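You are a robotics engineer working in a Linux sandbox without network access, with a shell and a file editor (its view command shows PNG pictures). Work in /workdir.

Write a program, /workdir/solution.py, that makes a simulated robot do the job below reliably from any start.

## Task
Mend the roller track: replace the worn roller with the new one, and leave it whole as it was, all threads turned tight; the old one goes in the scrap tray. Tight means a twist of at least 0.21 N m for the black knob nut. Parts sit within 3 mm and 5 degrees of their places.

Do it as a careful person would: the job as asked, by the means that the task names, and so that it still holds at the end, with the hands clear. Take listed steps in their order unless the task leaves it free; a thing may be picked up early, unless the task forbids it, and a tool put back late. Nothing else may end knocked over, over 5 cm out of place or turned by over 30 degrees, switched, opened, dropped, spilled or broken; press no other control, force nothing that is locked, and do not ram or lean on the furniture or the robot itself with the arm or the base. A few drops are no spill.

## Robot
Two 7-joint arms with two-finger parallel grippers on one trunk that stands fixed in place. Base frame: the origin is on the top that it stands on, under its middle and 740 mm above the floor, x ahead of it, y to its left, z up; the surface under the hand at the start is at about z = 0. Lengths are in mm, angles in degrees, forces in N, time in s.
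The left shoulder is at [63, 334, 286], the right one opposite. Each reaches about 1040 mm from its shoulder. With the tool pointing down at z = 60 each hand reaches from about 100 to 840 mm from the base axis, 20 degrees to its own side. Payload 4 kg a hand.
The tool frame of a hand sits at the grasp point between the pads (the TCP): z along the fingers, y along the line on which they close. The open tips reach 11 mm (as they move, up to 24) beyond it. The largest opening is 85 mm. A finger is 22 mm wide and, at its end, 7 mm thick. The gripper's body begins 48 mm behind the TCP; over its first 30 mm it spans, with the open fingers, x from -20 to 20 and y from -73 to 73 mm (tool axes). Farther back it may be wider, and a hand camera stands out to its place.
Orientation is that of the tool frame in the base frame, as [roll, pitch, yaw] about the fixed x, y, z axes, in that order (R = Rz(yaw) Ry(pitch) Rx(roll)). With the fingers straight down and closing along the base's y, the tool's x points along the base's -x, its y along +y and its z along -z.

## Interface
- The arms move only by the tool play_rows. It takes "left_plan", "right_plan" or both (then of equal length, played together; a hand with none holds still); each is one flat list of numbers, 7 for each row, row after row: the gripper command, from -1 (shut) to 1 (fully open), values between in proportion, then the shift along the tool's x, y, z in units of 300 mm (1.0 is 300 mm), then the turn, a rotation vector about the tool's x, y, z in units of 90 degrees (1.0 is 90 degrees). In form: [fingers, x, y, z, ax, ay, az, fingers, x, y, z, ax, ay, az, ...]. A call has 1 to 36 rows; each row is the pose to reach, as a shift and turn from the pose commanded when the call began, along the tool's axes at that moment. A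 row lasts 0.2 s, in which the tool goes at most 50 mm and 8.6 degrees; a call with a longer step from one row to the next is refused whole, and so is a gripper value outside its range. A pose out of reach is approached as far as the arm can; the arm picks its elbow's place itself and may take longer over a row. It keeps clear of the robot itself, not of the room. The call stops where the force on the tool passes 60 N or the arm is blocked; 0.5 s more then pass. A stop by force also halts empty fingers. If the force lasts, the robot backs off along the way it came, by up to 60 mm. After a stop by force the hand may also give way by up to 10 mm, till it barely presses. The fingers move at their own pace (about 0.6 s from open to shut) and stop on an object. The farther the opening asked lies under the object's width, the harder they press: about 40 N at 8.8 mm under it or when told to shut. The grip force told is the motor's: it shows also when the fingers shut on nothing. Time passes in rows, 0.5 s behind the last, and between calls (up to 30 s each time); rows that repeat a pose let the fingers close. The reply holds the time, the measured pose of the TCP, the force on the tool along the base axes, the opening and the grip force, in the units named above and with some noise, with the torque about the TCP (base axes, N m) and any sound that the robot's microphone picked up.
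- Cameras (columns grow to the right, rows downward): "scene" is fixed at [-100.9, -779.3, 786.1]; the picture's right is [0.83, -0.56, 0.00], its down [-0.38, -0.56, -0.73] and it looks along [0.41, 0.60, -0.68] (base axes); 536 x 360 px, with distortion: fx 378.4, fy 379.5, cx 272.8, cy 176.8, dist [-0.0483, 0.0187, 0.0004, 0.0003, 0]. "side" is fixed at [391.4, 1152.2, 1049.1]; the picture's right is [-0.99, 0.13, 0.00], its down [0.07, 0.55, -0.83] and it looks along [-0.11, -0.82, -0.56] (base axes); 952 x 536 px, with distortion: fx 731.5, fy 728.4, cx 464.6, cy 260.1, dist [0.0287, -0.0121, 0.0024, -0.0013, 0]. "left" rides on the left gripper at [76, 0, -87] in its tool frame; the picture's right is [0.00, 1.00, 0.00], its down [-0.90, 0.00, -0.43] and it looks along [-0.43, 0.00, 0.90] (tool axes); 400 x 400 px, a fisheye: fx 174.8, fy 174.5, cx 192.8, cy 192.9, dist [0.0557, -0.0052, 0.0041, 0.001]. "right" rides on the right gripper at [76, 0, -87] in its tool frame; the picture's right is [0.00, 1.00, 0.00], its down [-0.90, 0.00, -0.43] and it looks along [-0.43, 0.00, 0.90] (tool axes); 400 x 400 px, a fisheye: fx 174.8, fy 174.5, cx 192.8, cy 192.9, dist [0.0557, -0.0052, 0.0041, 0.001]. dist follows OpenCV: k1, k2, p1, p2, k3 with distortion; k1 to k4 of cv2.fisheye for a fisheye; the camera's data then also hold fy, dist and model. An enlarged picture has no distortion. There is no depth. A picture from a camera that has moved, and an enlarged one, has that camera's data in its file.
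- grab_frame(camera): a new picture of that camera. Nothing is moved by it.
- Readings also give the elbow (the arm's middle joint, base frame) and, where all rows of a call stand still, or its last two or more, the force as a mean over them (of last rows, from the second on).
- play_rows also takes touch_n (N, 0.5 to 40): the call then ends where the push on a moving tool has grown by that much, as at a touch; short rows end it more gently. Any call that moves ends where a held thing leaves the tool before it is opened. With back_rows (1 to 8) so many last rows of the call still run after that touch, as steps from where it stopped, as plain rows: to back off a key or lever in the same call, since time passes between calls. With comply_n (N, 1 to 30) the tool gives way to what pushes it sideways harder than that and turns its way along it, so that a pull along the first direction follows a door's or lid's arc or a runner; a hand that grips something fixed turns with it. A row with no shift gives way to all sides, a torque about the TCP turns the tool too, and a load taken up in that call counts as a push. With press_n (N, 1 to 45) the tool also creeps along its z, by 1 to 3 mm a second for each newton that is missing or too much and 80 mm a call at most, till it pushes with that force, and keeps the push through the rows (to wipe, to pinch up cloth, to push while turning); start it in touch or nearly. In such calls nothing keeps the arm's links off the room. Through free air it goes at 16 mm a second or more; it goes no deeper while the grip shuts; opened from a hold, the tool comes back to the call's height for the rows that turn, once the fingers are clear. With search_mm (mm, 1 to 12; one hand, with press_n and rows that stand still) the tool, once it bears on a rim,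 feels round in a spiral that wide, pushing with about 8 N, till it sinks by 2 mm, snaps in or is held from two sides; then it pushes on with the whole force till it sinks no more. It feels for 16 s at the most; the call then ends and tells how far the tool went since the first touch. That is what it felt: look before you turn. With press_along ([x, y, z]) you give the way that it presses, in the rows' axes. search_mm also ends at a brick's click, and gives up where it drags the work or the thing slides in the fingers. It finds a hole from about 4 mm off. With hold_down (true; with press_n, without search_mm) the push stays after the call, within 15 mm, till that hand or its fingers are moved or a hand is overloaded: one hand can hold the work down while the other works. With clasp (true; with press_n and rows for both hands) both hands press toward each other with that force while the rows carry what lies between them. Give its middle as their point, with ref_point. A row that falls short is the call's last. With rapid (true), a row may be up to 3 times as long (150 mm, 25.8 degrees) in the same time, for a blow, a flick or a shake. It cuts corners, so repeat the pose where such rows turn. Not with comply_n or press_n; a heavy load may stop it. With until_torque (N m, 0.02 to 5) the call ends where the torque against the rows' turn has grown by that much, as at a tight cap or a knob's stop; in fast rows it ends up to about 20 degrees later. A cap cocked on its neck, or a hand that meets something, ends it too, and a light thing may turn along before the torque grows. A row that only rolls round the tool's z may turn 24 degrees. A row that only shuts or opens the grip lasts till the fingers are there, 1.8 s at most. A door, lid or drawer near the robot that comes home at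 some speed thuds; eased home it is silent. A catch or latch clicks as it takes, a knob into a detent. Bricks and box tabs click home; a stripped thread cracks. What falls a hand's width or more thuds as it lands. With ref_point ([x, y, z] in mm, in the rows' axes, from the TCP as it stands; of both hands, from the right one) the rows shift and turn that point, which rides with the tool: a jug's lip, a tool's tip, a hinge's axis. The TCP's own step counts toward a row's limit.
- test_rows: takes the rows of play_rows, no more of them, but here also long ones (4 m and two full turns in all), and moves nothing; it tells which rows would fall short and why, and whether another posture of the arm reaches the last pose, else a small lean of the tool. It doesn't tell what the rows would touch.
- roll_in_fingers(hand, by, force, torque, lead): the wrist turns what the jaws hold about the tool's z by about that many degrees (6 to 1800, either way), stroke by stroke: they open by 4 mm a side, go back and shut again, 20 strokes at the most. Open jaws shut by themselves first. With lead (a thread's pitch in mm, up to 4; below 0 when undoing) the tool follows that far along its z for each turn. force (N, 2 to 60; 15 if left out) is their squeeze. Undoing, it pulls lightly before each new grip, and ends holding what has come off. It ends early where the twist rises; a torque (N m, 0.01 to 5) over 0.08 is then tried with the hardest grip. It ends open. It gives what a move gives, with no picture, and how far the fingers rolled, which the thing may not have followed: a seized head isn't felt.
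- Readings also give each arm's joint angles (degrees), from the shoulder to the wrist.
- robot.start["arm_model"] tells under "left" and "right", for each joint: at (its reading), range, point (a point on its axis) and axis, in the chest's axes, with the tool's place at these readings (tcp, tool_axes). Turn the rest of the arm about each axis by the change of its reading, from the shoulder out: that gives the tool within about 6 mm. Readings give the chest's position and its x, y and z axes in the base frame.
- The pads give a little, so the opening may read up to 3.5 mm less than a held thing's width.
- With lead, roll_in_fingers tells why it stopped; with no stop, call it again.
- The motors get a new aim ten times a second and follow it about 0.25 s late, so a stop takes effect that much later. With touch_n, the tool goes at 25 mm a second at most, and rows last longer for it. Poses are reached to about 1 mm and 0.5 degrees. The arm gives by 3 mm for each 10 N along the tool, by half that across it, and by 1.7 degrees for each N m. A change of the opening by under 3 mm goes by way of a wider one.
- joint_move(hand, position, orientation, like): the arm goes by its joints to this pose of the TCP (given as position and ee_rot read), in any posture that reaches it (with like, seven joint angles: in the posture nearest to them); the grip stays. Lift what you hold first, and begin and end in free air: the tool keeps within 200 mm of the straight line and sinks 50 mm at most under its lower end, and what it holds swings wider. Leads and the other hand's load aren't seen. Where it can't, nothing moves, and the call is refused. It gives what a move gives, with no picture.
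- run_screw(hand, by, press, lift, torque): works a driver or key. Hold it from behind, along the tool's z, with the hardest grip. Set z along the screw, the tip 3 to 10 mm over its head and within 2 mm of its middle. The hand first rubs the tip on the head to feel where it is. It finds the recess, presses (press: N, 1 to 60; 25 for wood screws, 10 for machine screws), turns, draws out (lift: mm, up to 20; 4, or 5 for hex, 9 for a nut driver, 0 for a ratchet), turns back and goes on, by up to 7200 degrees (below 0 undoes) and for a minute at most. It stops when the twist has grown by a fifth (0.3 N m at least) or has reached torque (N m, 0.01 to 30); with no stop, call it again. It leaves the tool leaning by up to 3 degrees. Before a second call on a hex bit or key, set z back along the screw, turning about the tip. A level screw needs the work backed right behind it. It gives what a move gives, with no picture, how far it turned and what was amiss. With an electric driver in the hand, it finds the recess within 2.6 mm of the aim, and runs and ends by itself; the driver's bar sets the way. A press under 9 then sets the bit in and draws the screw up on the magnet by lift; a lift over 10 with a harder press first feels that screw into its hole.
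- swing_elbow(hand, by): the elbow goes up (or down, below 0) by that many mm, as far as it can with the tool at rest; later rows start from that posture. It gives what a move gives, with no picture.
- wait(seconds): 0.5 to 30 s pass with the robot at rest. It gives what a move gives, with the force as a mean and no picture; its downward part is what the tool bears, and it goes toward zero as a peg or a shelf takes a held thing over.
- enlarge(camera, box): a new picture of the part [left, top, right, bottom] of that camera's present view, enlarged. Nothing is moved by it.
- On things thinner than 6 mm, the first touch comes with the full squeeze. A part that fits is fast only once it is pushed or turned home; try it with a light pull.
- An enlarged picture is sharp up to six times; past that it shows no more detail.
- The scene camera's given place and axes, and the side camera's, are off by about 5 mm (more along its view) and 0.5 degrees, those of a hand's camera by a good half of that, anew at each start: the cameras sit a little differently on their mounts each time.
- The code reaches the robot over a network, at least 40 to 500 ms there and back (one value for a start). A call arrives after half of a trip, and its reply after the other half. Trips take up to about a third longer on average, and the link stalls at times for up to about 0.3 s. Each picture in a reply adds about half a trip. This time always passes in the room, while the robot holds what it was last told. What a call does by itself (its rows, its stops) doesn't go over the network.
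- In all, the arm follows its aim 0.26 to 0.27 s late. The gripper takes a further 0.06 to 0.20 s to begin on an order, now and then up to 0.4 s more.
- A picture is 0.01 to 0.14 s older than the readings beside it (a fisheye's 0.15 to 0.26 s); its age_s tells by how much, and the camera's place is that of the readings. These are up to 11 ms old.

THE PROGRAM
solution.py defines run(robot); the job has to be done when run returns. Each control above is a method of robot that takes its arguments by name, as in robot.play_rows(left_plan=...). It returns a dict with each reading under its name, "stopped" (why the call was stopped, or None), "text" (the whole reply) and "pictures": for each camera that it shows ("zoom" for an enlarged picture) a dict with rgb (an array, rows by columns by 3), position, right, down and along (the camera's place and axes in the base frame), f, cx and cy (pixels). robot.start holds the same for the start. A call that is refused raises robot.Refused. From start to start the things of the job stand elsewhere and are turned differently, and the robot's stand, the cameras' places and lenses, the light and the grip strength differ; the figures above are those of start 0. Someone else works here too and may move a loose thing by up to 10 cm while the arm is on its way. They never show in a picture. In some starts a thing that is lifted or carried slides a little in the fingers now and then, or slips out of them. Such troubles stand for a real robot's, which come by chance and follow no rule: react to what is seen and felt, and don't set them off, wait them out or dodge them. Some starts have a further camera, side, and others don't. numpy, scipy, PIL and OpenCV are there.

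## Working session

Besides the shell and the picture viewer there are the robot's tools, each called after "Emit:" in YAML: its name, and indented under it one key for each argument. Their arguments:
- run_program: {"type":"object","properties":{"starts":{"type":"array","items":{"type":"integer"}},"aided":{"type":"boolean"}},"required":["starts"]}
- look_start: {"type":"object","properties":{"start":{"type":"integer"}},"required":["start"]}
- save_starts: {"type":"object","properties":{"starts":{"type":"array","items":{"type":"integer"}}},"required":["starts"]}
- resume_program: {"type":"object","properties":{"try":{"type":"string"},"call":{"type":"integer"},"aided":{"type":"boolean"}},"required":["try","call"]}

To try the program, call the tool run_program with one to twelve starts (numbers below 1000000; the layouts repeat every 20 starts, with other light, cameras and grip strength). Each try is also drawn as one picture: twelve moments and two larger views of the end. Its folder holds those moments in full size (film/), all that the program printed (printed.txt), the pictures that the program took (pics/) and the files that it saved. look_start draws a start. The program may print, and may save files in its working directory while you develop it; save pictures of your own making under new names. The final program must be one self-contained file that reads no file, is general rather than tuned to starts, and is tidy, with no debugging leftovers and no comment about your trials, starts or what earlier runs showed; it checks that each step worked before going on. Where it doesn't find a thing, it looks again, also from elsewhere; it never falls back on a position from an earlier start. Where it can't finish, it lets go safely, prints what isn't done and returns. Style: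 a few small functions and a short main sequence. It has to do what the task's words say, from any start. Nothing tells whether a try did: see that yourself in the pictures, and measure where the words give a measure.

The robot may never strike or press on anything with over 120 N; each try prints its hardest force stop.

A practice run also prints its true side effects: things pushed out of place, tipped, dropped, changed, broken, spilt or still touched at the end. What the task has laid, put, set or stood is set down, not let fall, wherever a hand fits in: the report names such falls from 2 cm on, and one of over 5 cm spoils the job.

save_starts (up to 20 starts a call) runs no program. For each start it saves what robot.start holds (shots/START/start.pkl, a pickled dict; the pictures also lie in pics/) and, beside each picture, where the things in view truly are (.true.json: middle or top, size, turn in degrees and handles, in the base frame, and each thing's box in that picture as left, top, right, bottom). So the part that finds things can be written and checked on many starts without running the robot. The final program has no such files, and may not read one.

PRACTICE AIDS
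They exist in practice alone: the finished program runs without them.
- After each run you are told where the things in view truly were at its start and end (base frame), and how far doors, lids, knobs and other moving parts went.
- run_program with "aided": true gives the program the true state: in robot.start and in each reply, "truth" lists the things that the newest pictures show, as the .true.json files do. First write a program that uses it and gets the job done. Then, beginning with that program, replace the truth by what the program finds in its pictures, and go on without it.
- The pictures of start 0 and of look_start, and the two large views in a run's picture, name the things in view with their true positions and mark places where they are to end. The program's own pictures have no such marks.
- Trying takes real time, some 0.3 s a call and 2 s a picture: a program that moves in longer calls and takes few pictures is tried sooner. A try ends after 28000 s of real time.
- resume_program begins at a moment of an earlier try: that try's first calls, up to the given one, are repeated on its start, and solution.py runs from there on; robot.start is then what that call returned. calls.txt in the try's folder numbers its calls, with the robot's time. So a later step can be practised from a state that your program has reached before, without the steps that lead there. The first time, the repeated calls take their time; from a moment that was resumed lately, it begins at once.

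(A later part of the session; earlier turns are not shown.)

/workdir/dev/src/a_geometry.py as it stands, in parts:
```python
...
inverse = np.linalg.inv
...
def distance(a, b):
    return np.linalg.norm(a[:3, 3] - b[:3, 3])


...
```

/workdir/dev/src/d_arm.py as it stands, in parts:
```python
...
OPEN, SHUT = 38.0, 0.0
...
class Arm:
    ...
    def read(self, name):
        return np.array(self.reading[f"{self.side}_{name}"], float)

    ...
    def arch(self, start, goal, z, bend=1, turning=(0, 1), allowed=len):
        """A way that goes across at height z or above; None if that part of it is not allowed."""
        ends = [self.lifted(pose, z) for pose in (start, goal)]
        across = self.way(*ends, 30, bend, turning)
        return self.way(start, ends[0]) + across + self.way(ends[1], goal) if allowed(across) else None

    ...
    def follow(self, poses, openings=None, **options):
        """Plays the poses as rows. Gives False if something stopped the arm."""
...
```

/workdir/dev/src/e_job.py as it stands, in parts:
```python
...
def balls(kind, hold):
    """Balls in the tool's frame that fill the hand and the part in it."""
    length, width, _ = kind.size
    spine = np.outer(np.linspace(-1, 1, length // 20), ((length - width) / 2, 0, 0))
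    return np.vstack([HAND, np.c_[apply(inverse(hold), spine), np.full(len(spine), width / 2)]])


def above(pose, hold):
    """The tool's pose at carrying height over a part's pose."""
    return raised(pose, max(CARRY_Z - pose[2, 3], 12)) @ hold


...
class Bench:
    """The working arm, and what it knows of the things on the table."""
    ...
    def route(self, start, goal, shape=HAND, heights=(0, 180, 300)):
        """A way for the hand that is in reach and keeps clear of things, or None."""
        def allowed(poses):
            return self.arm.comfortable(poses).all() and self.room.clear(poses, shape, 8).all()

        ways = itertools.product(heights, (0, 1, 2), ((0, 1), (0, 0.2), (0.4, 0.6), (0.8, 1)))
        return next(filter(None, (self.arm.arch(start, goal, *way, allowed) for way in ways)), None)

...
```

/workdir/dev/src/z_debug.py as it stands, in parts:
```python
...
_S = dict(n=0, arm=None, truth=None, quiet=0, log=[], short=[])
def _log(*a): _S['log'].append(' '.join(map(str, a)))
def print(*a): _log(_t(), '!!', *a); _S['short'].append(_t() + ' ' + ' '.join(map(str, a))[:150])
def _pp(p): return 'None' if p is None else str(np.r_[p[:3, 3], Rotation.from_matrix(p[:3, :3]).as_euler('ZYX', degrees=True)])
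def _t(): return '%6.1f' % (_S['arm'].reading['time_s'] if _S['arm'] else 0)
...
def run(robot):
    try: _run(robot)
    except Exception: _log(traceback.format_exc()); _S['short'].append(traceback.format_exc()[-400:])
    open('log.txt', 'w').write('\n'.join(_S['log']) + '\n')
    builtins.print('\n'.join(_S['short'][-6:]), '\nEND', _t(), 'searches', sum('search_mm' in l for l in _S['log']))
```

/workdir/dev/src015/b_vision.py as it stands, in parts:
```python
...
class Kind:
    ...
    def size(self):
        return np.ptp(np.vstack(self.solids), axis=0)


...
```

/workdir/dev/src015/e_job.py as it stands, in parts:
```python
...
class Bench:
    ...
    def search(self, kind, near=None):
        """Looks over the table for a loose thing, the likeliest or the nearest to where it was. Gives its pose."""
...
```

```bash
cd /workdir && for f in runs/02[01]_*/log.txt; do echo $f; grep -B8 'run_down' $f | grep 'twist\|run_down' | awk '/twist/{printf "%s ", $3} /run_down/{print $0}'; done 2>&1 | head -80
```

```text
runs/020_start1/log.txt
0.42 0.40 0.37  926.7   run_down far knob (True, -53)
0.30 0.27 0.48 0.27 0.36 1177.1   run_down near knob (True, -58)
runs/020_start13/log.txt
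0.38 0.15 0.39 0.57  842.3   run_down far knob (True, -51)
0.44 0.53 0.52 1066.2   run_down near knob (True, -38)
runs/020_start14/log.txt
0.43 0.48 0.24  838.6   run_down far knob (True, -46)
0.46 0.28 0.49 1075.3   run_down near knob (True, -39)
runs/020_start4/log.txt
0.21 0.17 0.07 -0.10 0.29 0.41 0.44  899.4   run_down far knob (True, -66)
0.34 0.48 0.31 1124.6   run_down near knob (True, -47)
runs/020_start5/log.txt
0.18 0.35 0.49 0.47  839.8   run_down far knob (True, -46)
0.36 0.46 0.48 1057.0   run_down near knob (True, -76)
runs/020_start6/log.txt
0.27 0.39 0.49  759.5   run_down far knob (True, -75)
0.42 0.29 0.37  935.1   run_down near knob (True, -44)
runs/020_start7/log.txt
0.18 0.44 0.43 0.54  873.4   run_down far knob (True, -51)
0.36 0.30 0.58 1118.9   run_down near knob (True, -127)
runs/020_start8/log.txt
0.36 0.38 0.43  879.2   run_down far knob (True, -38)
0.27 0.50 0.48 1098.5   run_down near knob (True, -70)
runs/021_start109/log.txt
0.33 0.47 0.42  859.5   run_down far knob (True, -38)
0.18 0.48 0.53 1098.2   run_down near knob (True, -55)
runs/021_start110/log.txt
0.34 0.30 0.11 0.08 0.19 0.36 0.44 0.49  858.9   run_down far knob (True, -71)
0.15 0.41 0.33 0.29 0.62 1091.7   run_down near knob (True, -80)
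runs/021_start111/log.txt
0.22 0.31 0.26 0.42 0.46  886.9   run_down far knob (True, -61)
0.29 0.37 0.46 1124.1   run_down near knob (True, -51)
runs/021_start112/log.txt
0.35 0.32 0.38 0.43  899.1   run_down far knob (True, -56)
0.30 0.48 0.41 1136.3   run_down near knob (True, -46)
runs/021_start115/log.txt
0.36 0.32 0.43  748.2   run_down far knob (True, -45)
0.34 0.30 0.34 0.47  917.8   run_down near knob (True, -47)
runs/021_start117/log.txt
0.38 0.38 0.47  844.2   run_down far knob (True, -43)
0.22 0.52 0.52 1073.0   run_down near knob (True, -55)
runs/021_start118/log.txt
0.25 0.45 0.45  793.2   run_down far knob (True, -46)
0.26 0.43 0.54  962.6   run_down near knob (True, -55)
runs/021_start120/log.txt
0.30 0.39 0.41  840.3   run_down far knob (True, -46)
0.38 0.15 0.06 0.09 -0.02 0.46 0.37 0.44 1071.1   run_down near knob (True, -90)
runs/021_start122/log.txt
0.39 0.40 0.43  782.0   run_down far knob (True, -41)
0.33 0.25 0.49 0.52  951.2   run_down near knob (True, -62)
runs/021_start123/log.txt
0.03 0.02 0.22 0.36 0.43 0.49  742.8   run_down far knob (True, -56)
0.41 0.46 0.54  915.2   run_down near knob (True, -41)
runs/021_start124/log.txt
0.25 0.17 0.06 0.17 0.30 0.29 0.47 0.49  894.5   run_down far knob (True, -75)
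0.54 0.57 1139.4   run_down near knob (True, -47)
runs/021_start134/log.txt
0.29 0.43 0.51  905.6   run_down far knob (True, -40)
0.59 0.68 1147.3   run_down near knob (True, -48)
```

```bash
cd /workdir && grep -l -i 'crack\|thud' runs/02[01]_*/log.txt; grep -h -o "\['[^]]*'\]" runs/02[01]_*/log.txt | grep -v "touch_n\|until_torque\|press_n" | sort | uniq -c | sort -rn | head -10; cat > dev/sl.py <<'E'
import re,sys,glob,numpy as np
for f in sorted(sum((glob.glob('/workdir/runs/%s_*/log.txt'%r) for r in sys.argv[1:]),[])):
    for l in open(f):
        m=re.match(r'\s*([\d.]+)\s+fit (v\d+) (.*?) guess \[(.*?)\] -> \[(.*?)\] sup ([\d.]+) (.*)',l)
        if not m or m[3]=='track': continue
        g=np.array(m[4].split(),float); o=np.array(m[5].split(),float)
        t=re.search(r"\[(.*?)\], (\S+), (\S+)\)",m[7])
        if g[2]>85 and t:
            tp=np.array(t[1].split(','),float)
            if np.linalg.norm(tp-g[:3])>2.5 or np.linalg.norm(tp-o[:3])>2 or float(m[6])<0.4: print(f.split('/')[3],m[1],m[2],m[3],'exp',g[:3],'seen',o.round(1),m[6],m[7])
E
python3 dev/sl.py 020 021
```

```text
      1 ['right hand out of reach, approached as far as the arm can: row 8 (row 8: joint 6 at its end (1 is at the shoulder); short by 22.0 mm and 5.0 degrees)']
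      1 ['right hand out of reach, approached as far as the arm can: row 5 (row 5: joint 6 at its end (1 is at the shoulder); short by 7.0 mm and 0.0 degrees)']
      1 ['right hand out of reach, approached as far as the arm can: row 5 (row 5: joint 6 at its end (1 is at the shoulder); short by 5.0 mm and 0.0 degrees)']
      1 ['right hand out of reach, approached as far as the arm can: row 24 (row 24: joint 6 at its end (1 is at the shoulder); short by 16.0 mm and 2.0 degrees)']
020_start1 974.0 v059 black knob nut exp [ 220.2 -260.6   99. ] seen [ 2.195e+02 -2.614e+02  9.930e+01  6.010e+01  0.000e+00 -1.000e-01] 0.83 ('TRUE', [221.0, -260.0, 100.0], 24.0, 1) 
020_start7 917.8 v059 black knob nut exp [ 171.6 -209.3   98.6] seen [ 171.2 -209.4   98.3   60.1    0.     0. ] 0.33 ('TRUE', [172.0, -208.0, 100.0], 7.0, 3) 
021_start111 934.7 v059 black knob nut exp [ 222.  -258.9   99.9] seen [ 220.9 -259.8  100.8   59.8   -0.     0. ] 0.53 ('TRUE', [221.0, -260.0, 102.0], -85.0, 1) 
021_start112 943.6 v059 black knob nut exp [ 223.2 -260.2  100.7] seen [ 2.226e+02 -2.603e+02  1.006e+02  5.970e+01 -1.000e-01  0.000e+00] 0.67 ('TRUE', [224.0, -260.0, 102.0], 30.0, 2) 
021_start122 637.9 v058 black knob nut exp [357.  -10.7 100.8] seen [ 3.560e+02 -1.070e+01  1.003e+02  6.000e+01  1.000e-01  0.000e+00] 0.71 ('TRUE', [358.0, -10.0, 101.0], -28.0, 1) 
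021_start122 819.7 v063 black knob nut exp [221.1 -10.6 100.1] seen [ 2.208e+02 -1.000e+01  9.930e+01  6.010e+01 -1.000e-01 -1.000e-01] 0.71 ('TRUE', [222.0, -9.0, 101.0], -36.0, 1) 
```

```bash
cd /workdir && grep -v ' twist \|take_posture.*True' runs/021_start118/log.txt | grep -B2 -A1 search_mm | cut -c1-330; cat runs/021_start118/calls.txt | head -30
```

```text
 481.0   fit v034 roller guess [294.  -84.4 100.6   0.5  -0.   -0.1] -> [295.5 -84.8 100.4   0.3  -0.   -0.1] sup 0.86 ('TRUE', [294.0, -84.0, 100.0], -90.0, 90) 
 486.9    f 24 ['touch_n'] [291.  -86.   63.7   0.5   0.1   0. ] lag [  0.    0.7 -17.2] F [-0.4, 0.2, -0.2] Tz 0.02 gap 27.5 34.9 J [ 57  28  14 126 -14  27 -31] stopped in row 20 (right hand): the force on the tool changed by as much as was asked; the commanded pose now lies on the row's li 
 504.7    f 3 ['press_n', 'search_mm', 'press_along'] [288.1 -85.3  51.4   0.7  -0.4   0.6] lag [ 2.9 -0.7 12.3] F [-2.9, 5.1, 6.7] Tz -0.57 gap 27.5 34.9 J [ 55  30  12 128 -15  23 -31]  
 504.7   lower  True
--
 542.4   fit v041 guide rail guess [355.2 -10.6 101.2 -89.8   0.1   0. ] -> [355.5 -10.2 101.3 -89.7   0.2   0. ] sup 1.00 ('TRUE', [355.0, -10.0, 102.0], -90.0, 0) 
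 545.9    f 18 ['touch_n'] [359.2  -9.8 102.5  90.2  -0.1  -0. ] lag [ -0.6  -0.1 -34. ] F [-0.5, 0.0, 0.5] Tz -0.01 gap 17.8 35.1 J [ 46  32  -1 105   1  43  43] stopped in row 8 (right hand): the force on the tool changed by as much as was asked; the commanded pose now lies on the row's lin 
 549.8    f 3 ['press_n', 'search_mm', 'press_along'] [358.7 -11.2  89.   90.2  -0.3   0.3] lag [ 0.5  1.4 13.5] F [-0.7, 0.6, -0.1] Tz 0.0 gap 17.8 34.6 J [ 45  34  -2 106   1  41  43] stopped in row 3 (right hand): it sank and bears again, or is held from two sides; the commanded pose is now the measured one 
 556.3    f 3 ['press_n', 'search_mm', 'press_along'] [357.2 -10.4  73.2  90.   -0.3  -0.5] lag [ 1.5 -0.8 15.8] F [0.2, 0.4, 1.3] Tz -0.12 gap 17.8 34.5 J [ 46  35  -2 107   2  37  41] stopped in row 3 (right hand): it sank and bears again, or is held from two sides; the commanded pose is now the measured one 
 556.3   lower  True
--
 594.2   fit v048 guide rail guess [220.  -13.6  99.9 -89.7   0.   -0. ] -> [220.4 -13.7  99.9 -89.7  -0.1  -0. ] sup 1.00 ('TRUE', [220.0, -13.0, 99.0], -90.0, 0) 
 598.4    f 18 ['touch_n'] [222.9 -10.5  92.3  90.3   0.1  -0. ] lag [ -0.3  -0.1 -23.8] F [0.1, 0.2, 0.7] Tz -0.01 gap 17.9 35.0 J [ 50  28 -17 120  14  35  13] stopped in row 11 (right hand): the force on the tool changed by as much as was asked; the commanded pose now lies on the row's li 
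 605.6    f 3 ['press_n', 'search_mm', 'press_along'] [221.3 -11.4  76.6  89.9  -0.1  -0.8] lag [ 1.6  0.9 15.7] F [-0.3, 0.6, 0.0] Tz 0.01 gap 17.9 34.9 J [ 52  29 -16 122  16  31  11] stopped in row 3 (right hand): it sank and bears again, or is held from two sides; the commanded pose is now the measured one 
 605.6   lower  True
--
 644.6   fit v054 black knob nut guess [360.1  -7.8 103.   30.2   0.   -0.1] -> [360.6  -8.4 103.   30.2   0.   -0.1] sup 0.56 ('TRUE', [360.0, -8.0, 103.0], 50.0, 1) 
 648.1    f 10 ['touch_n'] [358.4  -9.7 100.2  30.2   0.1  -0.1] lag [  0.2  -0.2 -11.2] F [-2.2, -1.8, -1.0] Tz -0.01 gap 25.9 34.5 J [ 39  33 -11 105   9  43 -25] stopped in row 8 (right hand): the force on the tool changed by as much as was asked; the commanded pose now lies on the row's lin 
 665.7    f 3 ['press_n', 'search_mm', 'press_along'] [357.8 -10.   92.9  28.8   0.    0.1] lag [0.6 0.3 7.3] F [3.3, -1.2, 8.1] Tz 0.0 gap 25.9 35.7 J [ 40  34 -10 105   9  42 -26]  
 665.7   lower  True
1 2.8 s play_rows
2 11.4 s joint_move
3 12.6 s play_rows
4 20.6 s joint_move
5 21.9 s joint_move
6 22.0 s grab_frame
7 26.6 s play_rows
8 26.6 s grab_frame
9 32.5 s play_rows
10 32.6 s grab_frame
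11 36.3 s play_rows
12 36.3 s grab_frame
13 38.7 s play_rows
14 41.6 s joint_move
15 41.6 s grab_frame
16 44.6 s joint_move
17 44.7 s grab_frame
18 47.7 s joint_move
19 47.8 s grab_frame
20 57.8 s joint_move
21 57.9 s grab_frame
22 60.9 s joint_move
23 61.0 s grab_frame
24 63.9 s joint_move
25 64.0 s grab_frame
26 72.3 s joint_move
27 72.4 s test_rows
28 75.0 s play_rows
29 77.0 s play_rows
30 78.2 s play_rows
```

```bash
cd /workdir && cp solution.py dev/sol_021_debug.py && rm -rf dev/src021 && cp -r dev/src dev/src021 && cat > dev/src/y_drop.py <<'E'

# ======================= DEV ONLY: let parts go in mid-carry, to practise finding them again =======================
_D = dict(rng=None, done=set(), p=0.5, kinds=None)
_carry = Bench.carry
def _c(self, target):
    arm, part = self.arm, self.held
    if _D['rng'] is None:
        _D['rng'] = np.random.default_rng(int(abs(np.sum(arm.robot.start['right_position'])) * 10 + np.sum(arm.robot.start['pictures']['scene']['rgb'])) + SEED)
    key = (part.name, part.home is not None and distance(target, part.home) < 10)
    first = key not in _D['done']; _D['done'].add(key)
    if not first or _D['rng'].random() > _D['p']:
        return _carry(self, target)
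    goal = above(target, self.hold)
    poses = self.route(arm.aim, goal, balls(part.kind, self.hold)) or arm.arch(arm.aim, goal, 0)
    k = int(_D['rng'].integers(0, max(len(poses) - 2, 1)))
    op = [SHUT] * (len(poses) + 4)
    op[k:k + 3] = [part.kind.size[1] + 9] * 3
    _log(_t(), '## DROP', part.name, 'row', k, 'of', len(poses), 'at', _pp(poses[k] @ inverse(self.hold)))
    _S['short'].append(_t() + ' DROP ' + part.name)
    arm.follow(poses + poses[-1:] * 4, op)
Bench.carry = _c
SEED = 0
E
cat > dev/build.sh <<'E'
#!/bin/bash
cd /workdir/dev/src
cat a_geometry.py b_vision.py c_room.py d_arm.py e_job.py > ../../solution.py
[ "$1" != final ] && cat z_debug.py >> ../../solution.py
[ "$1" == drop ] && cat y_drop.py >> ../../solution.py
python3 -c "import ast;ast.parse(open('/workdir/solution.py').read())" && wc -l ../../solution.py
E
sed -i "s/_S\['short'\]\[-6:\]/_S['short'][-16:]/" dev/src/z_debug.py; dev/build.sh drop
```

```text
1079 ../../solution.py
```

Emit:
run_program:
  starts: [200,202,203,204,205,207,209,214]
  aided: true

```text
start 200: the program ran to its end; ended at 1101 s after 323 calls; force stops 0; side effects: none; picture: runs/022_start200/film.png
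truly, at the start (base frame, mm): roller middle [290.0, -85.0, 36.0], turned -90.0 degrees; roller middle [290.0, -135.0, 36.0], turned -90.0 degrees; roller middle [290.0, -185.0, 36.0], turned -90.0 degrees; roller middle [290.0, -235.0, 36.0], turned -90.0 degrees; roller middle [256.0, 106.0, 28.0], turned -89.0 degrees; roller middle [290.0, -335.0, 36.0], turned -90.0 degrees; guide rail middle [222.0, -210.0, 54.0], turned -90.0 degrees; guide rail middle [358.0, -210.0, 54.0], turned -90.0 degrees; black knob nut middle [222.0, -210.0, 70.0], turned -90.0 degrees; black knob nut middle [358.0, -210.0, 70.0], turned -90.0 degrees; worn roller middle [290.0, -285.0, 36.0], turned -90.0 degrees; scrap tray top [300.0, -510.0, 4.0], turned -90.0 degrees; leaflet middle [537.0, -214.0, 133.0], turned -99.0 degrees; scrap tray middle [300.0, -510.0, 18.0], turned -90.0 degrees; roller rest middle [256.0, 107.0, 17.0], turned -89.0 degrees
truly, at the end (base frame, mm): roller middle [290.0, -85.0, 36.0], turned -90.0 degrees; roller middle [290.0, -135.0, 36.0], turned -90.0 degrees; roller middle [290.0, -185.0, 36.0], turned -90.0 degrees; roller middle [290.0, -235.0, 36.0], turned -90.0 degrees; roller middle [256.0, 106.0, 28.0], turned -89.0 degrees; roller middle [290.0, -335.0, 36.0], turned -90.0 degrees; guide rail middle [287.0, -458.0, 43.0], turned -142.0 degrees; guide rail middle [358.0, -210.0, 54.0], turned -90.0 degrees; black knob nut middle [123.0, -93.0, 8.0], turned -156.0 degrees; black knob nut middle [220.0, 16.0, 8.0], turned -103.0 degrees; worn roller middle [290.0, -285.0, 36.0], turned -90.0 degrees; scrap tray top [300.0, -510.0, 4.0], turned -90.0 degrees; roller rest middle [256.0, 107.0, 17.0], turned -89.0 degrees; signal lamp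 middle [370.0, 320.0, 45.0], turned -90.0 degrees; thumb nut middle [225.0, 395.0, 8.0], turned -90.0 degrees; spacer sleeve middle [290.0, 400.0, 15.0], turned -90.0 degrees
 406.9 DROP near rail
 412.3 Trouble: the near rail is not in the fingers.
 471.8 Trouble: the near rail was not found.
 575.9 Trouble: the near rail was not found.
 678.0 Trouble: the near rail was not found.
 781.8 Trouble: the near rail was not found.
 884.0 Trouble: the near rail was not found.
 985.0 Trouble: the near rail was not found.
1087.8 Trouble: the near rail was not found.
1100.5 Stopped, as a step went wrong again and again. Not done: take off the near rail, take off the far rail, scrap the worn roller, put in the new roller,  
END 1100.5 searches 0

start 202: the program ran to its end; ended at 1780 s after 636 calls; force stops 0; side effects: none; picture: runs/022_start202/film.png
truly, at the start (base frame, mm): roller middle [290.0, 115.0, 36.0], turned -90.0 degrees; roller middle [290.0, 65.0, 36.0], turned -90.0 degrees; roller middle [290.0, 15.0, 36.0], turned -90.0 degrees; roller middle [290.0, -35.0, 36.0], turned -90.0 degrees; roller middle [359.0, 240.0, 28.0], turned -124.0 degrees; roller middle [290.0, -135.0, 36.0], turned -90.0 degrees; guide rail middle [222.0, -10.0, 54.0], turned -90.0 degrees; guide rail middle [358.0, -10.0, 54.0], turned -90.0 degrees; black knob nut middle [222.0, -10.0, 70.0], turned -90.0 degrees; black knob nut middle [358.0, -10.0, 70.0], turned -90.0 degrees; worn roller middle [290.0, -85.0, 36.0], turned -90.0 degrees; scrap tray top [300.0, -310.0, 4.0], turned -90.0 degrees; leaflet middle [560.0, -121.0, 133.0], turned -98.0 degrees; roller rest middle [360.0, 240.0, 17.0], turned -124.0 degrees; scrap tray middle [300.0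, -310.0, 18.0], turned -90.0 degrees
truly, at the end (base frame, mm): roller middle [290.0, 115.0, 36.0], turned -90.0 degrees; roller middle [290.0, 65.0, 36.0], turned -90.0 degrees; roller middle [290.0, 15.0, 36.0], turned -90.0 degrees; roller middle [290.0, -36.0, 36.0], turned -90.0 degrees; roller middle [291.0, -85.0, 36.0], turned 90.0 degrees; roller middle [290.0, -135.0, 36.0], turned -90.0 degrees; guide rail middle [192.0, -3.0, 9.0], turned -93.0 degrees; guide rail middle [359.0, -11.0, 54.0], turned -90.0 degrees; black knob nut middle [133.0, 111.0, 8.0], turned -37.0 degrees; black knob nut middle [64.0, 160.0, 8.0], turned -36.0 degrees; worn roller middle [299.0, -312.0, 18.0], turned -90.0 degrees; scrap tray top [297.0, -309.0, 4.0], turned -90.0 degrees; roller rest middle [359.0, 239.0, 17.0], turned -124.0 degrees; scrap tray middle [297.0, -309.0, 18.0], turned -90.0 degrees; leaflet middle [563.0, -120.0, 133.0], turned -98.0 degrees; thumb nut middle [225.0, 595.0, 8.0], turned -90.0 degrees
 697.8 Trouble: the new roller is not in the fingers.
 781.0 Trouble: the far rail is no longer where it was.
 817.2 Trouble: the far rail is not in the fingers.
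 879.7 Trouble: the far rail is no longer where it was.
 952.8 DROP far rail
 957.6 Trouble: the far rail is not in the fingers.
1032.2 Trouble: the far rail is not in the fingers.
1146.3 Trouble: the near rail is not gripped where it should be.
1184.7 Trouble: the near rail is not gripped where it should be.
1257.1 Trouble: the near rail is not gripped where it should be.
1412.7 Trouble: the near rail is not seen in its place.
1529.0 Trouble: the near rail is not in the fingers.
1598.3 Trouble: the near rail is not in the fingers.
1661.3 Trouble: the near rail is not in the fingers.
1778.0 Trouble: the near rail is not in the fingers.
1780.2 Stopped, as a step went wrong again and again. Not done: put in the near rail, screw on the far knob, screw on the near knob. 
END 1780.2 searches 4

start 203: the program ran to its end; ended at 949 s after 315 calls; force stops 0; side effects: none; picture: runs/022_start203/film.png
truly, at the start (base frame, mm): roller middle [240.0, 65.0, 36.0], turned -90.0 degrees; roller middle [240.0, 15.0, 36.0], turned -90.0 degrees; roller middle [240.0, -35.0, 36.0], turned -90.0 degrees; roller middle [240.0, -85.0, 36.0], turned -90.0 degrees; roller middle [129.0, 192.0, 28.0], turned -61.0 degrees; roller middle [240.0, -185.0, 36.0], turned -90.0 degrees; guide rail middle [172.0, -60.0, 54.0], turned -90.0 degrees; guide rail middle [308.0, -60.0, 54.0], turned -90.0 degrees; black knob nut middle [172.0, -60.0, 70.0], turned -90.0 degrees; black knob nut middle [308.0, -60.0, 70.0], turned -90.0 degrees; worn roller middle [240.0, -135.0, 36.0], turned -90.0 degrees; scrap tray top [250.0, -360.0, 4.0], turned -90.0 degrees; leaflet middle [482.0, -10.0, 133.0], turned -87.0 degrees; scrap tray middle [250.0, -360.0,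 18.0], turned -90.0 degrees
truly, at the end (base frame, mm): roller middle [240.0, 65.0, 36.0], turned -90.0 degrees; roller middle [240.0, 15.0, 36.0], turned -90.0 degrees; roller middle [240.0, -35.0, 36.0], turned -90.0 degrees; roller middle [240.0, -85.0, 36.0], turned -90.0 degrees; roller middle [129.0, 192.0, 28.0], turned -61.0 degrees; roller middle [240.0, -185.0, 36.0], turned -90.0 degrees; guide rail middle [316.0, -548.0, 8.0], turned -180.0 degrees; guide rail middle [315.0, -258.0, 8.0], turned 0.0 degrees; black knob nut middle [212.0, 292.0, 8.0], turned 95.0 degrees; black knob nut middle [267.0, 207.0, 8.0], turned -12.0 degrees; worn roller middle [233.0, -284.0, 14.0], turned -91.0 degrees; scrap tray top [250.0, -364.0, 4.0], turned -90.0 degrees; scrap tray middle [250.0, -364.0, 18.0], turned -90.0 degrees; leaflet middle [482.0, -10.0, 133.0], turned -87.0 degrees; contact head middle [320.0, 570.0, 29.0], turned -90.0 degrees; thumb nut middle [175.0, 545.0, 8.0], turned -90.0 degrees
 174.5 DROP near knob
 179.2 Trouble: the near knob is not in the fingers.
 468.5 DROP worn roller
 475.0 Trouble: the worn roller is not in the fingers.
 517.5 Trouble: the worn roller is not in the fingers.
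 585.6 Trouble: the worn roller is not in the fingers.
 653.1 Trouble: the worn roller is not in the fingers.
 728.0 Trouble: the worn roller is not in the fingers.
 796.5 Trouble: the worn roller is not in the fingers.
 872.2 Trouble: the worn roller is not in the fingers.
 946.2 Trouble: the worn roller is not in the fingers.
 948.9 Stopped, as a step went wrong again and again. Not done: scrap the worn roller, put in the new roller, put in the far rail, put in the near rail, scre 
END  948.9 searches 0

start 204: the program ran to its end; ended at 1075 s after 284 calls; force stops 0; side effects: none; picture: runs/022_start204/film.png
truly, at the start (base frame, mm): roller middle [240.0, -135.0, 36.0], turned -90.0 degrees; roller middle [240.0, -185.0, 36.0], turned -90.0 degrees; roller middle [240.0, -235.0, 36.0], turned -90.0 degrees; roller middle [240.0, -285.0, 36.0], turned -90.0 degrees; roller middle [303.0, 35.0, 28.0], turned -79.0 degrees; roller middle [240.0, -385.0, 36.0], turned -90.0 degrees; guide rail middle [172.0, -260.0, 54.0], turned -90.0 degrees; guide rail middle [308.0, -260.0, 54.0], turned -90.0 degrees; black knob nut middle [172.0, -260.0, 70.0], turned -90.0 degrees; black knob nut middle [308.0, -260.0, 70.0], turned -90.0 degrees; worn roller middle [240.0, -335.0, 36.0], turned -90.0 degrees; scrap tray top [250.0, -560.0, 4.0], turned -90.0 degrees; leaflet middle [474.0, -287.0, 133.0], turned -92.0 degrees; scrap tray middle [250.0, -560.0, 18.0], turned -90.0 degrees; roller rest middle [303.0, 36.0, 17.0], turned -79.0 degrees
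truly, at the end (base frame, mm): roller middle [240.0, -135.0, 36.0], turned -90.0 degrees; roller middle [240.0, -185.0, 36.0], turned -90.0 degrees; roller middle [240.0, -235.0, 36.0], turned -90.0 degrees; roller middle [240.0, -285.0, 36.0], turned -90.0 degrees; roller middle [303.0, 35.0, 28.0], turned -79.0 degrees; roller middle [240.0, -385.0, 36.0], turned -90.0 degrees; guide rail middle [172.0, -260.0, 54.0], turned -90.0 degrees; guide rail middle [308.0, -260.0, 54.0], turned -90.0 degrees; black knob nut middle [173.0, -277.0, 75.0], turned 50.0 degrees; black knob nut middle [308.0, -260.0, 70.0], turned -90.0 degrees; worn roller middle [240.0, -335.0, 36.0], turned -90.0 degrees; scrap tray top [250.0, -560.0, 4.0], turned -90.0 degrees; roller rest middle [303.0, 36.0, 17.0], turned -79.0 degrees; leaflet middle [474.0, -287.0, 133.0], turned -92.0 degrees; scrap tray middle [250.0, -560.0, 18.0], turned -90.0 degrees
 260.5 DROP near knob
 265.1 Trouble: the near knob is not in the fingers.
 298.3 Trouble: the near knob is no longer where it was.
 430.1 Trouble: the near knob is no longer where it was.
 563.4 Trouble: the near knob is no longer where it was.
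 692.3 Trouble: the near knob is no longer where it was.
 826.2 Trouble: the near knob is no longer where it was.
 937.0 Trouble: the near knob was not found.
1068.9 Trouble: the near knob is no longer where it was.
1074.8 Stopped, as a step went wrong again and again. Not done: take off the near knob, take off the far knob, take off the near rail, take off the far rail, 
END 1074.8 searches 0

start 205: the program ran to its end; ended at 1114 s after 311 calls; force stops 0; side effects: none; picture: runs/022_start205/film.png
truly, at the start (base frame, mm): roller middle [290.0, -185.0, 36.0], turned -90.0 degrees; roller middle [290.0, -235.0, 36.0], turned -90.0 degrees; roller middle [290.0, -285.0, 36.0], turned -90.0 degrees; roller middle [290.0, -335.0, 36.0], turned -90.0 degrees; roller middle [317.0, -32.0, 28.0], turned -57.0 degrees; roller middle [290.0, -435.0, 36.0], turned -90.0 degrees; guide rail middle [222.0, -310.0, 54.0], turned -90.0 degrees; guide rail middle [358.0, -310.0, 54.0], turned -90.0 degrees; black knob nut middle [222.0, -310.0, 70.0], turned -90.0 degrees; black knob nut middle [358.0, -310.0, 70.0], turned -90.0 degrees; worn roller middle [290.0, -385.0, 36.0], turned -90.0 degrees; scrap tray top [300.0, -610.0, 4.0], turned -90.0 degrees; leaflet middle [604.0, -433.0, 133.0], turned -93.0 degrees; roller rest middle [317.0, -31.0, 17.0], turned -57.0 degrees; scrap tray middle [300.0, -610.0, 18.0], turned -90.0 degrees; signal lamp middle [370.0, 220.0, 45.0], turned -90.0 degrees
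truly, at the end (base frame, mm): roller middle [290.0, -185.0, 36.0], turned -90.0 degrees; roller middle [290.0, -235.0, 36.0], turned -90.0 degrees; roller middle [290.0, -285.0, 36.0], turned -90.0 degrees; roller middle [290.0, -335.0, 36.0], turned -90.0 degrees; roller middle [317.0, -32.0, 28.0], turned -57.0 degrees; roller middle [290.0, -435.0, 36.0], turned -90.0 degrees; guide rail middle [222.0, -310.0, 54.0], turned -90.0 degrees; guide rail middle [358.0, -310.0, 54.0], turned -90.0 degrees; black knob nut middle [123.0, -98.0, 8.0], turned -150.0 degrees; black knob nut middle [329.0, -259.0, 17.0], turned -148.0 degrees; worn roller middle [290.0, -385.0, 36.0], turned -90.0 degrees; scrap tray top [300.0, -610.0, 4.0], turned -90.0 degrees; signal lamp middle [370.0, 220.0, 45.0], turned -90.0 degrees; thumb nut middle [225.0, 295.0, 8.0], turned -90.0 degrees; roller rest middle [317.0, -31.0, 17.0], turned -57.0 degrees; spacer sleeve middle [290.0, 300.0, 15.0], turned -90.0 degrees
 252.4 DROP near knob
 257.1 Trouble: the near knob is not in the fingers.
 383.0 DROP far knob
 387.9 Trouble: the far knob is not in the fingers.
 453.8 Trouble: the far knob was not found.
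 559.2 Trouble: the far knob was not found.
 665.2 Trouble: the far knob was not found.
 770.9 Trouble: the far knob was not found.
 883.0 Trouble: the far knob was not found.
 991.6 Trouble: the far knob was not found.
1099.1 Trouble: the far knob was not found.
1113.7 Stopped, as a step went wrong again and again. Not done: take off the far knob, take off the near rail, take off the far rail, scrap the worn roller,  
END 1113.7 searches 0

start 207: the program ran to its end; ended at 1161 s after 382 calls; force stops 0; side effects: none; picture: runs/022_start207/film.png
truly, at the start (base frame, mm): roller middle [240.0, -85.0, 36.0], turned -90.0 degrees; roller middle [240.0, -135.0, 36.0], turned -90.0 degrees; roller middle [240.0, -185.0, 36.0], turned -90.0 degrees; roller middle [240.0, -235.0, 36.0], turned -90.0 degrees; roller middle [159.0, 27.0, 28.0], turned -77.0 degrees; roller middle [240.0, -335.0, 36.0], turned -90.0 degrees; guide rail middle [172.0, -210.0, 54.0], turned -90.0 degrees; guide rail middle [308.0, -210.0, 54.0], turned -90.0 degrees; black knob nut middle [172.0, -210.0, 70.0], turned -90.0 degrees; black knob nut middle [308.0, -210.0, 70.0], turned -90.0 degrees; worn roller middle [240.0, -285.0, 36.0], turned -90.0 degrees; scrap tray top [250.0, -510.0, 4.0], turned -90.0 degrees; leaflet middle [476.0, -104.0, 133.0], turned -80.0 degrees; scrap tray middle [250.0, -510.0, 18.0], turned -90.0 degrees
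truly, at the end (base frame, mm): roller middle [240.0, -85.0, 36.0], turned -90.0 degrees; roller middle [240.0, -135.0, 36.0], turned -90.0 degrees; roller middle [240.0, -185.0, 36.0], turned -90.0 degrees; roller middle [240.0, -235.0, 36.0], turned -90.0 degrees; roller middle [171.0, -21.0, 14.0], turned -76.0 degrees; roller middle [240.0, -335.0, 36.0], turned -90.0 degrees; guide rail middle [88.0, -620.0, 8.0], turned 180.0 degrees; guide rail middle [304.0, -692.0, 8.0], turned -180.0 degrees; black knob nut middle [184.0, 136.0, 8.0], turned 10.0 degrees; black knob nut middle [345.0, -693.0, 24.0], turned -104.0 degrees; worn roller middle [250.0, -508.0, 18.0], turned -90.0 degrees; scrap tray top [250.0, -510.0, 4.0], turned -90.0 degrees; roller rest middle [159.0, 27.0, 17.0], turned -77.0 degrees; leaflet middle [476.0, -104.0, 133.0], turned -80.0 degrees; signal lamp middle [320.0, 320.0, 45.0], turned -90.0 degrees; contact head middle [320.0, 370.0, 29.0], turned -90.0 degrees
 382.0 DROP far knob
 386.3 Trouble: the far knob is not in the fingers.
 631.3 DROP new roller
 635.4 Trouble: the new roller is not in the fingers.
 695.1 Trouble: the new roller was not found.
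 817.1 Trouble: the new roller is not in the fingers.
 886.5 Trouble: the new roller is not in the fingers.
 949.4 Trouble: the new roller is not in the fingers.
1019.9 Trouble: the new roller is not in the fingers.
1085.8 Trouble: the new roller is not in the fingers.
1158.7 Trouble: the new roller is not in the fingers.
1161.1 Stopped, as a step went wrong again and again. Not done: put in the new roller, put in the far rail, put in the near rail, screw on the far knob, scre 
END 1161.1 searches 0

start 209: the program ran to its end; ended at 1278 s after 431 calls; force stops 0; side effects: none; picture: runs/022_start209/film.png
truly, at the start (base frame, mm): roller middle [240.0, -285.0, 36.0], turned -90.0 degrees; roller middle [240.0, -335.0, 36.0], turned -90.0 degrees; roller middle [240.0, -385.0, 36.0], turned -90.0 degrees; roller middle [240.0, -435.0, 36.0], turned -90.0 degrees; roller middle [146.0, -110.0, 28.0], turned -98.0 degrees; roller middle [240.0, -535.0, 36.0], turned -90.0 degrees; guide rail middle [172.0, -410.0, 54.0], turned -90.0 degrees; guide rail middle [308.0, -410.0, 54.0], turned -90.0 degrees; black knob nut middle [172.0, -410.0, 70.0], turned -90.0 degrees; black knob nut middle [308.0, -410.0, 70.0], turned -90.0 degrees; worn roller middle [240.0, -485.0, 36.0], turned -90.0 degrees; scrap tray top [250.0, -710.0, 4.0], turned -90.0 degrees; leaflet middle [468.0, -377.0, 133.0], turned -95.0 degrees; scrap tray middle [250.0, -710.0, 18.0], turned -90.0 degrees; signal lamp middle [320.0, 120.0, 45.0], turned -90.0 degrees; contact head middle [320.0, 170.0, 29.0], turned -90.0 degrees
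truly, at the end (base frame, mm): roller middle [240.0, -285.0, 36.0], turned -90.0 degrees; roller middle [240.0, -335.0, 36.0], turned -90.0 degrees; roller middle [240.0, -385.0, 36.0], turned -90.0 degrees; roller middle [240.0, -434.0, 36.0], turned -90.0 degrees; roller middle [241.0, -484.0, 36.0], turned -90.0 degrees; roller middle [240.0, -535.0, 36.0], turned -90.0 degrees; guide rail middle [172.0, -411.0, 54.0], turned -90.0 degrees; guide rail middle [308.0, -411.0, 54.0], turned -90.0 degrees; black knob nut middle [172.0, -410.0, 69.0], turned -124.0 degrees; black knob nut middle [308.0, -410.0, 69.0], turned -79.0 degrees; worn roller middle [253.0, -710.0, 18.0], turned -90.0 degrees; scrap tray top [250.0, -710.0, 4.0], turned -90.0 degrees; leaflet middle [468.0, -377.0, 133.0], turned -95.0 degrees; roller rest middle [146.0, -109.0, 17.0], turned -98.0 degrees; scrap tray middle [250.0, -710.0, 18.0], turned -90.0 degrees; yellow cell nest middle [225.0, 742.0, 6.0], turned -90.0 degrees
 416.0 DROP near rail
 419.2 Trouble: the near rail is not in the fingers.
 466.8 DROP far rail
 471.4 Trouble: the far rail is not in the fingers.
 648.0 DROP new roller
 653.0 Trouble: the new roller is not in the fingers. 
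END 1278.0 searches 3

start 214: the program ran to its end; ended at 2299 s after 746 calls; force stops 0; side effects: none; picture: runs/022_start214/film.png
truly, at the start (base frame, mm): roller middle [240.0, -185.0, 36.0], turned -90.0 degrees; roller middle [240.0, -235.0, 36.0], turned -90.0 degrees; roller middle [240.0, -285.0, 36.0], turned -90.0 degrees; roller middle [240.0, -335.0, 36.0], turned -90.0 degrees; roller middle [338.0, -43.0, 28.0], turned -97.0 degrees; roller middle [240.0, -435.0, 36.0], turned -90.0 degrees; guide rail middle [172.0, -310.0, 54.0], turned -90.0 degrees; guide rail middle [308.0, -310.0, 54.0], turned -90.0 degrees; black knob nut middle [172.0, -310.0, 70.0], turned -90.0 degrees; black knob nut middle [308.0, -310.0, 70.0], turned -90.0 degrees; worn roller middle [240.0, -385.0, 36.0], turned -90.0 degrees; scrap tray top [250.0, -610.0, 4.0], turned -90.0 degrees; scrap tray middle [250.0, -610.0, 18.0], turned -90.0 degrees; leaflet middle [498.0, -330.0, 133.0], turned -91.0 degrees; roller rest middle [338.0, -43.0, 17.0], turned -97.0 degrees
truly, at the end (base frame, mm): roller middle [240.0, -185.0, 36.0], turned -90.0 degrees; roller middle [240.0, -235.0, 36.0], turned -90.0 degrees; roller middle [240.0, -285.0, 36.0], turned -90.0 degrees; roller middle [240.0, -336.0, 36.0], turned -90.0 degrees; roller middle [240.0, -385.0, 36.0], turned 90.0 degrees; roller middle [240.0, -436.0, 36.0], turned -90.0 degrees; guide rail middle [172.0, -311.0, 54.0], turned -90.0 degrees; guide rail middle [308.0, -310.0, 54.0], turned -90.0 degrees; black knob nut middle [197.0, -108.0, 8.0], turned 16.0 degrees; black knob nut middle [308.0, -310.0, 69.0], turned -6.0 degrees; worn roller middle [252.0, -611.0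, 18.0], turned -90.0 degrees; scrap tray top [250.0, -610.0, 4.0], turned -90.0 degrees; signal lamp middle [320.0, 220.0, 45.0], turned -90.0 degrees; thumb nut middle [175.0, 295.0, 8.0], turned -90.0 degrees; spacer sleeve middle [240.0, 300.0, 15.0], turned -90.0 degrees; contact head middle [320.0, 270.0, 29.0], turned -90.0 degrees
 894.8 Trouble: the new roller is not in the fingers.
 953.2 Trouble: the new roller is not in the fingers.
1014.3 Trouble: the new roller is not in the fingers.
1133.0 Trouble: the far rail did not come up.
1174.2 DROP far rail
1179.2 Trouble: the far rail is not in the fingers.
1527.7 DROP near knob
1531.6 Trouble: the near knob is not in the fingers.
1565.7 Trouble: the near knob is not in the fingers.
1696.3 Trouble: the near knob is no longer where it was.
1797.3 Trouble: the near knob was not found.
1914.0 Trouble: the near knob was not found.
2054.2 Trouble: the near knob is no longer where it was.
2184.9 Trouble: the near knob is no longer where it was.
2289.6 Trouble: the near knob was not found.
2298.9 Stopped, as a step went wrong again and again. Not done: screw on the near knob. 
END 2298.9 searches 1
```

```bash
cd /workdir && grep -h 'DROP' runs/022_*/log.txt | grep -v '!!' | cut -c1-150; for s in 200 202 203 204 205 207 209 214; do echo == $s; grep -A12 '## DROP' runs/022_start$s/log.txt | grep 'DROP\|locate' | cut -c1-170; done; cat dev/vv.py
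```

```text
 406.9 ## DROP near rail row 10 of 20 at [ 283.  -468.3  100.  -144.6    0.     0. ]
 330.6 ## DROP near rail row 8 of 14 at [164.8 135.3 100.  -30.1   0.    0. ]
 603.8 ## DROP far rail row 16 of 27 at [ 363.1 -432.9  100.  -109.1    0.     0. ]
 692.8 ## DROP new roller row 11 of 14 at [296.1 -58.  100.   -2.9   0.   -0. ]
 952.8 ## DROP far rail row 11 of 17 at [ 363.9 -123.1  100.   -95.2    0.    -0. ]
 174.5 ## DROP near knob row 7 of 12 at [ 239.3  127.5  100.  -171.8    0.    -0. ]
 468.5 ## DROP worn roller row 6 of 10 at [ 248.4 -304.8  100.     0.2    0.    -0. ]
 260.5 ## DROP near knob row 0 of 9 at [ 171.6 -260.5  100.   101.9    0.    -0. ]
 252.4 ## DROP near knob row 6 of 13 at [ 201.3 -138.7  100.    79.7    0.    -0. ]
 383.0 ## DROP far knob row 3 of 14 at [ 317.5 -231.1  100.   141.7    0.    -0. ]
 382.0 ## DROP far knob row 2 of 12 at [ 304.2 -150.3  100.   168.7    0.    -0. ]
 631.3 ## DROP new roller row 2 of 13 at [173.  -29.9 100.   10.3   0.   -0. ]
 416.0 ## DROP near rail row 4 of 9 at [ 137.7 -515.9  100.   -89.8    0.    -0. ]
 466.8 ## DROP far rail row 7 of 16 at [ 180.  -562.7  100.   -89.8    0.    -0. ]
 648.0 ## DROP new roller row 6 of 18 at [ 268.6 -219.6  100.    -5.     0.    -0. ]
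 376.5 ## DROP far knob row 7 of 12 at [ 204.3 -148.8  100.   106.5    0.    -0. ]
 491.9 ## DROP near rail row 9 of 15 at [196.7 -59.9 100.  -90.    0.    0. ]
 682.0 ## DROP new roller row 1 of 14 at [328.9 -71.1 100.   -6.5   0.   -0. ]
1174.2 ## DROP far rail row 12 of 18 at [ 249.3 -407.6  100.   -90.     0.     0. ]
1527.7 ## DROP near knob row 4 of 12 at [ 164.5 -134.9  100.    39.1    0.    -0. ]
== 200
 406.9 ## DROP near rail row 10 of 20 at [ 283.  -468.3  100.  -144.6    0.     0. ]
 426.9   locate guide rail 8 fits -> None None
== 202
 330.6 ## DROP near rail row 8 of 14 at [164.8 135.3 100.  -30.1   0.    0. ]
 349.8   locate guide rail 6 fits -> None None
 603.8 ## DROP far rail row 16 of 27 at [ 363.1 -432.9  100.  -109.1    0.     0. ]
 623.4   locate guide rail 4 fits -> [ 374.4 -434.1    8.  -110.4    0.     0. ] ('TRUE', [374.0, -434.0, 12.0], -110.0, 55)
 692.8 ## DROP new roller row 11 of 14 at [296.1 -58.  100.   -2.9   0.   -0. ]
 711.0   locate roller 12 fits -> [291.8 -77.   56.   -0.4   0.    0. ] ('TRUE', [289.0, -85.0, 36.0], 90.0, 90)
 952.8 ## DROP far rail row 11 of 17 at [ 363.9 -123.1  100.   -95.2    0.    -0. ]
1008.3   locate guide rail 6 fits -> [ 435.  -154.8    8.   -95.5    0.     0. ] ('TRUE', [434.0, -155.0, 8.0], -96.0, 180)
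== 203
 174.5 ## DROP near knob row 7 of 12 at [ 239.3  127.5  100.  -171.8    0.    -0. ]
 196.8   locate black knob nut 16 fits -> [212.5 290.7   7.5 179.9   0.    0. ] ('TRUE', [212.0, 292.0, 8.0], 95.0, 180)
 468.5 ## DROP worn roller row 6 of 10 at [ 248.4 -304.8  100.     0.2    0.    -0. ]
 472.7   locate scrap tray 1 fits -> [ 251.7 -361.3   17.5   -0.1    0.     0. ] ('TRUE', [250.0, -362.0, 18.0], -90.0, 0)
 488.9   locate worn roller 16 fits -> [ 234.6 -280.9   18.    -1.5    0.     0. ] ('TRUE', [233.0, -284.0, 14.0], -91.0, 90)
== 204
 260.5 ## DROP near knob row 0 of 9 at [ 171.6 -260.5  100.   101.9    0.    -0. ]
 281.2   locate black knob nut 16 fits -> [ 219.7 -165.    57.    90.2    0.     0. ] ('TRUE', [173.0, -277.0, 75.0], 50.0, 90)
== 205
 252.4 ## DROP near knob row 6 of 13 at [ 201.3 -138.7  100.    79.7    0.    -0. ]
 270.9   locate black knob nut 16 fits -> [123.5 -98.8   0.3  89.8   0.    0. ] ('TRUE', [123.0, -98.0, 8.0], -150.0, 180)
 383.0 ## DROP far knob row 3 of 14 at [ 317.5 -231.1  100.   141.7    0.    -0. ]
 403.7   locate black knob nut 16 fits -> None None
== 207
 382.0 ## DROP far knob row 2 of 12 at [ 304.2 -150.3  100.   168.7    0.    -0. ]
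 402.5   locate black knob nut 16 fits -> None None
 631.3 ## DROP new roller row 2 of 13 at [173.  -29.9 100.   10.3   0.   -0. ]
 650.1   locate roller 10 fits -> None None
== 209
 416.0 ## DROP near rail row 4 of 9 at [ 137.7 -515.9  100.   -89.8    0.    -0. ]
 432.1   locate guide rail 6 fits -> [ 138.4 -503.2    8.   -88.9    0.     0. ] ('TRUE', [139.0, -505.0, 8.0], -89.0, 0)
 466.8 ## DROP far rail row 7 of 16 at [ 180.  -562.7  100.   -89.8    0.    -0. ]
 484.5   locate guide rail 8 fits -> None None
 648.0 ## DROP new roller row 6 of 18 at [ 268.6 -219.6  100.    -5.     0.    -0. ]
 666.9   locate roller 13 fits -> [ 262.6 -214.1   14.    -2.5    0.     0. ] ('TRUE', [264.0, -216.0, 14.0], -93.0, 90)
== 214
 376.5 ## DROP far knob row 7 of 12 at [ 204.3 -148.8  100.   106.5    0.    -0. ]
 397.8   locate black knob nut 16 fits -> None None
 491.9 ## DROP near rail row 9 of 15 at [196.7 -59.9 100.  -90.    0.    0. ]
 512.0   locate guide rail 3 fits -> [195.8 -66.9  36.8 -90.1 -10.4  -0.2] ('TRUE', [197.0, -68.0, 37.0], -90.0, 10)
 682.0 ## DROP new roller row 1 of 14 at [328.9 -71.1 100.   -6.5   0.   -0. ]
 701.5   locate roller 8 fits -> None None
1174.2 ## DROP far rail row 12 of 18 at [ 249.3 -407.6  100.   -90.     0.     0. ]
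1230.1   locate guide rail 8 fits -> [ 246.1 -417.7   54.   -89.9    0.     0. ] ('TRUE', [248.0, -418.0, 58.0], -90.0, 0)
1527.7 ## DROP near knob row 4 of 12 at [ 164.5 -134.9  100.    39.1    0.    -0. ]
1545.9   locate black knob nut 16 fits -> [ 198.3 -401.4   57.    30.1    0.     0. ] ('TRUE', [308.0, -310.0, 69.0], -6.0, 0)
# vv.py out ncols run:start:n ...   -> montage of pickled views with truth overlay
import sys,pickle,numpy as np,cv2
sys.path.insert(0,'/workdir/dev')
ns={}
for f in ('a_geometry','b_vision'): exec(open(f'/workdir/dev/src/{f}.py').read(),ns)
globals().update(ns)
def load(spec):
    r,s,n=spec.split(':'); return pickle.load(open(f'/workdir/runs/{int(r):03d}_start{s}/v{int(n):03d}.pkl','rb'))
if __name__=='__main__':
    out,nc=sys.argv[1],int(sys.argv[2]); ims=[]
    for spec in sys.argv[3:]:
        d=load(spec); im=cv2.resize(d['pic']['rgb'][...,::-1].copy(),None,fx=1.5,fy=1.5,interpolation=cv2.INTER_CUBIC)
        cv2.putText(im,spec,(5,20),0,0.6,(0,255,255),1); ims.append(im)
    while len(ims)%nc: ims.append(ims[0]*0)
    cv2.imwrite(out,np.vstack([np.hstack(ims[i:i+nc]) for i in range(0,len(ims),nc)]))
```

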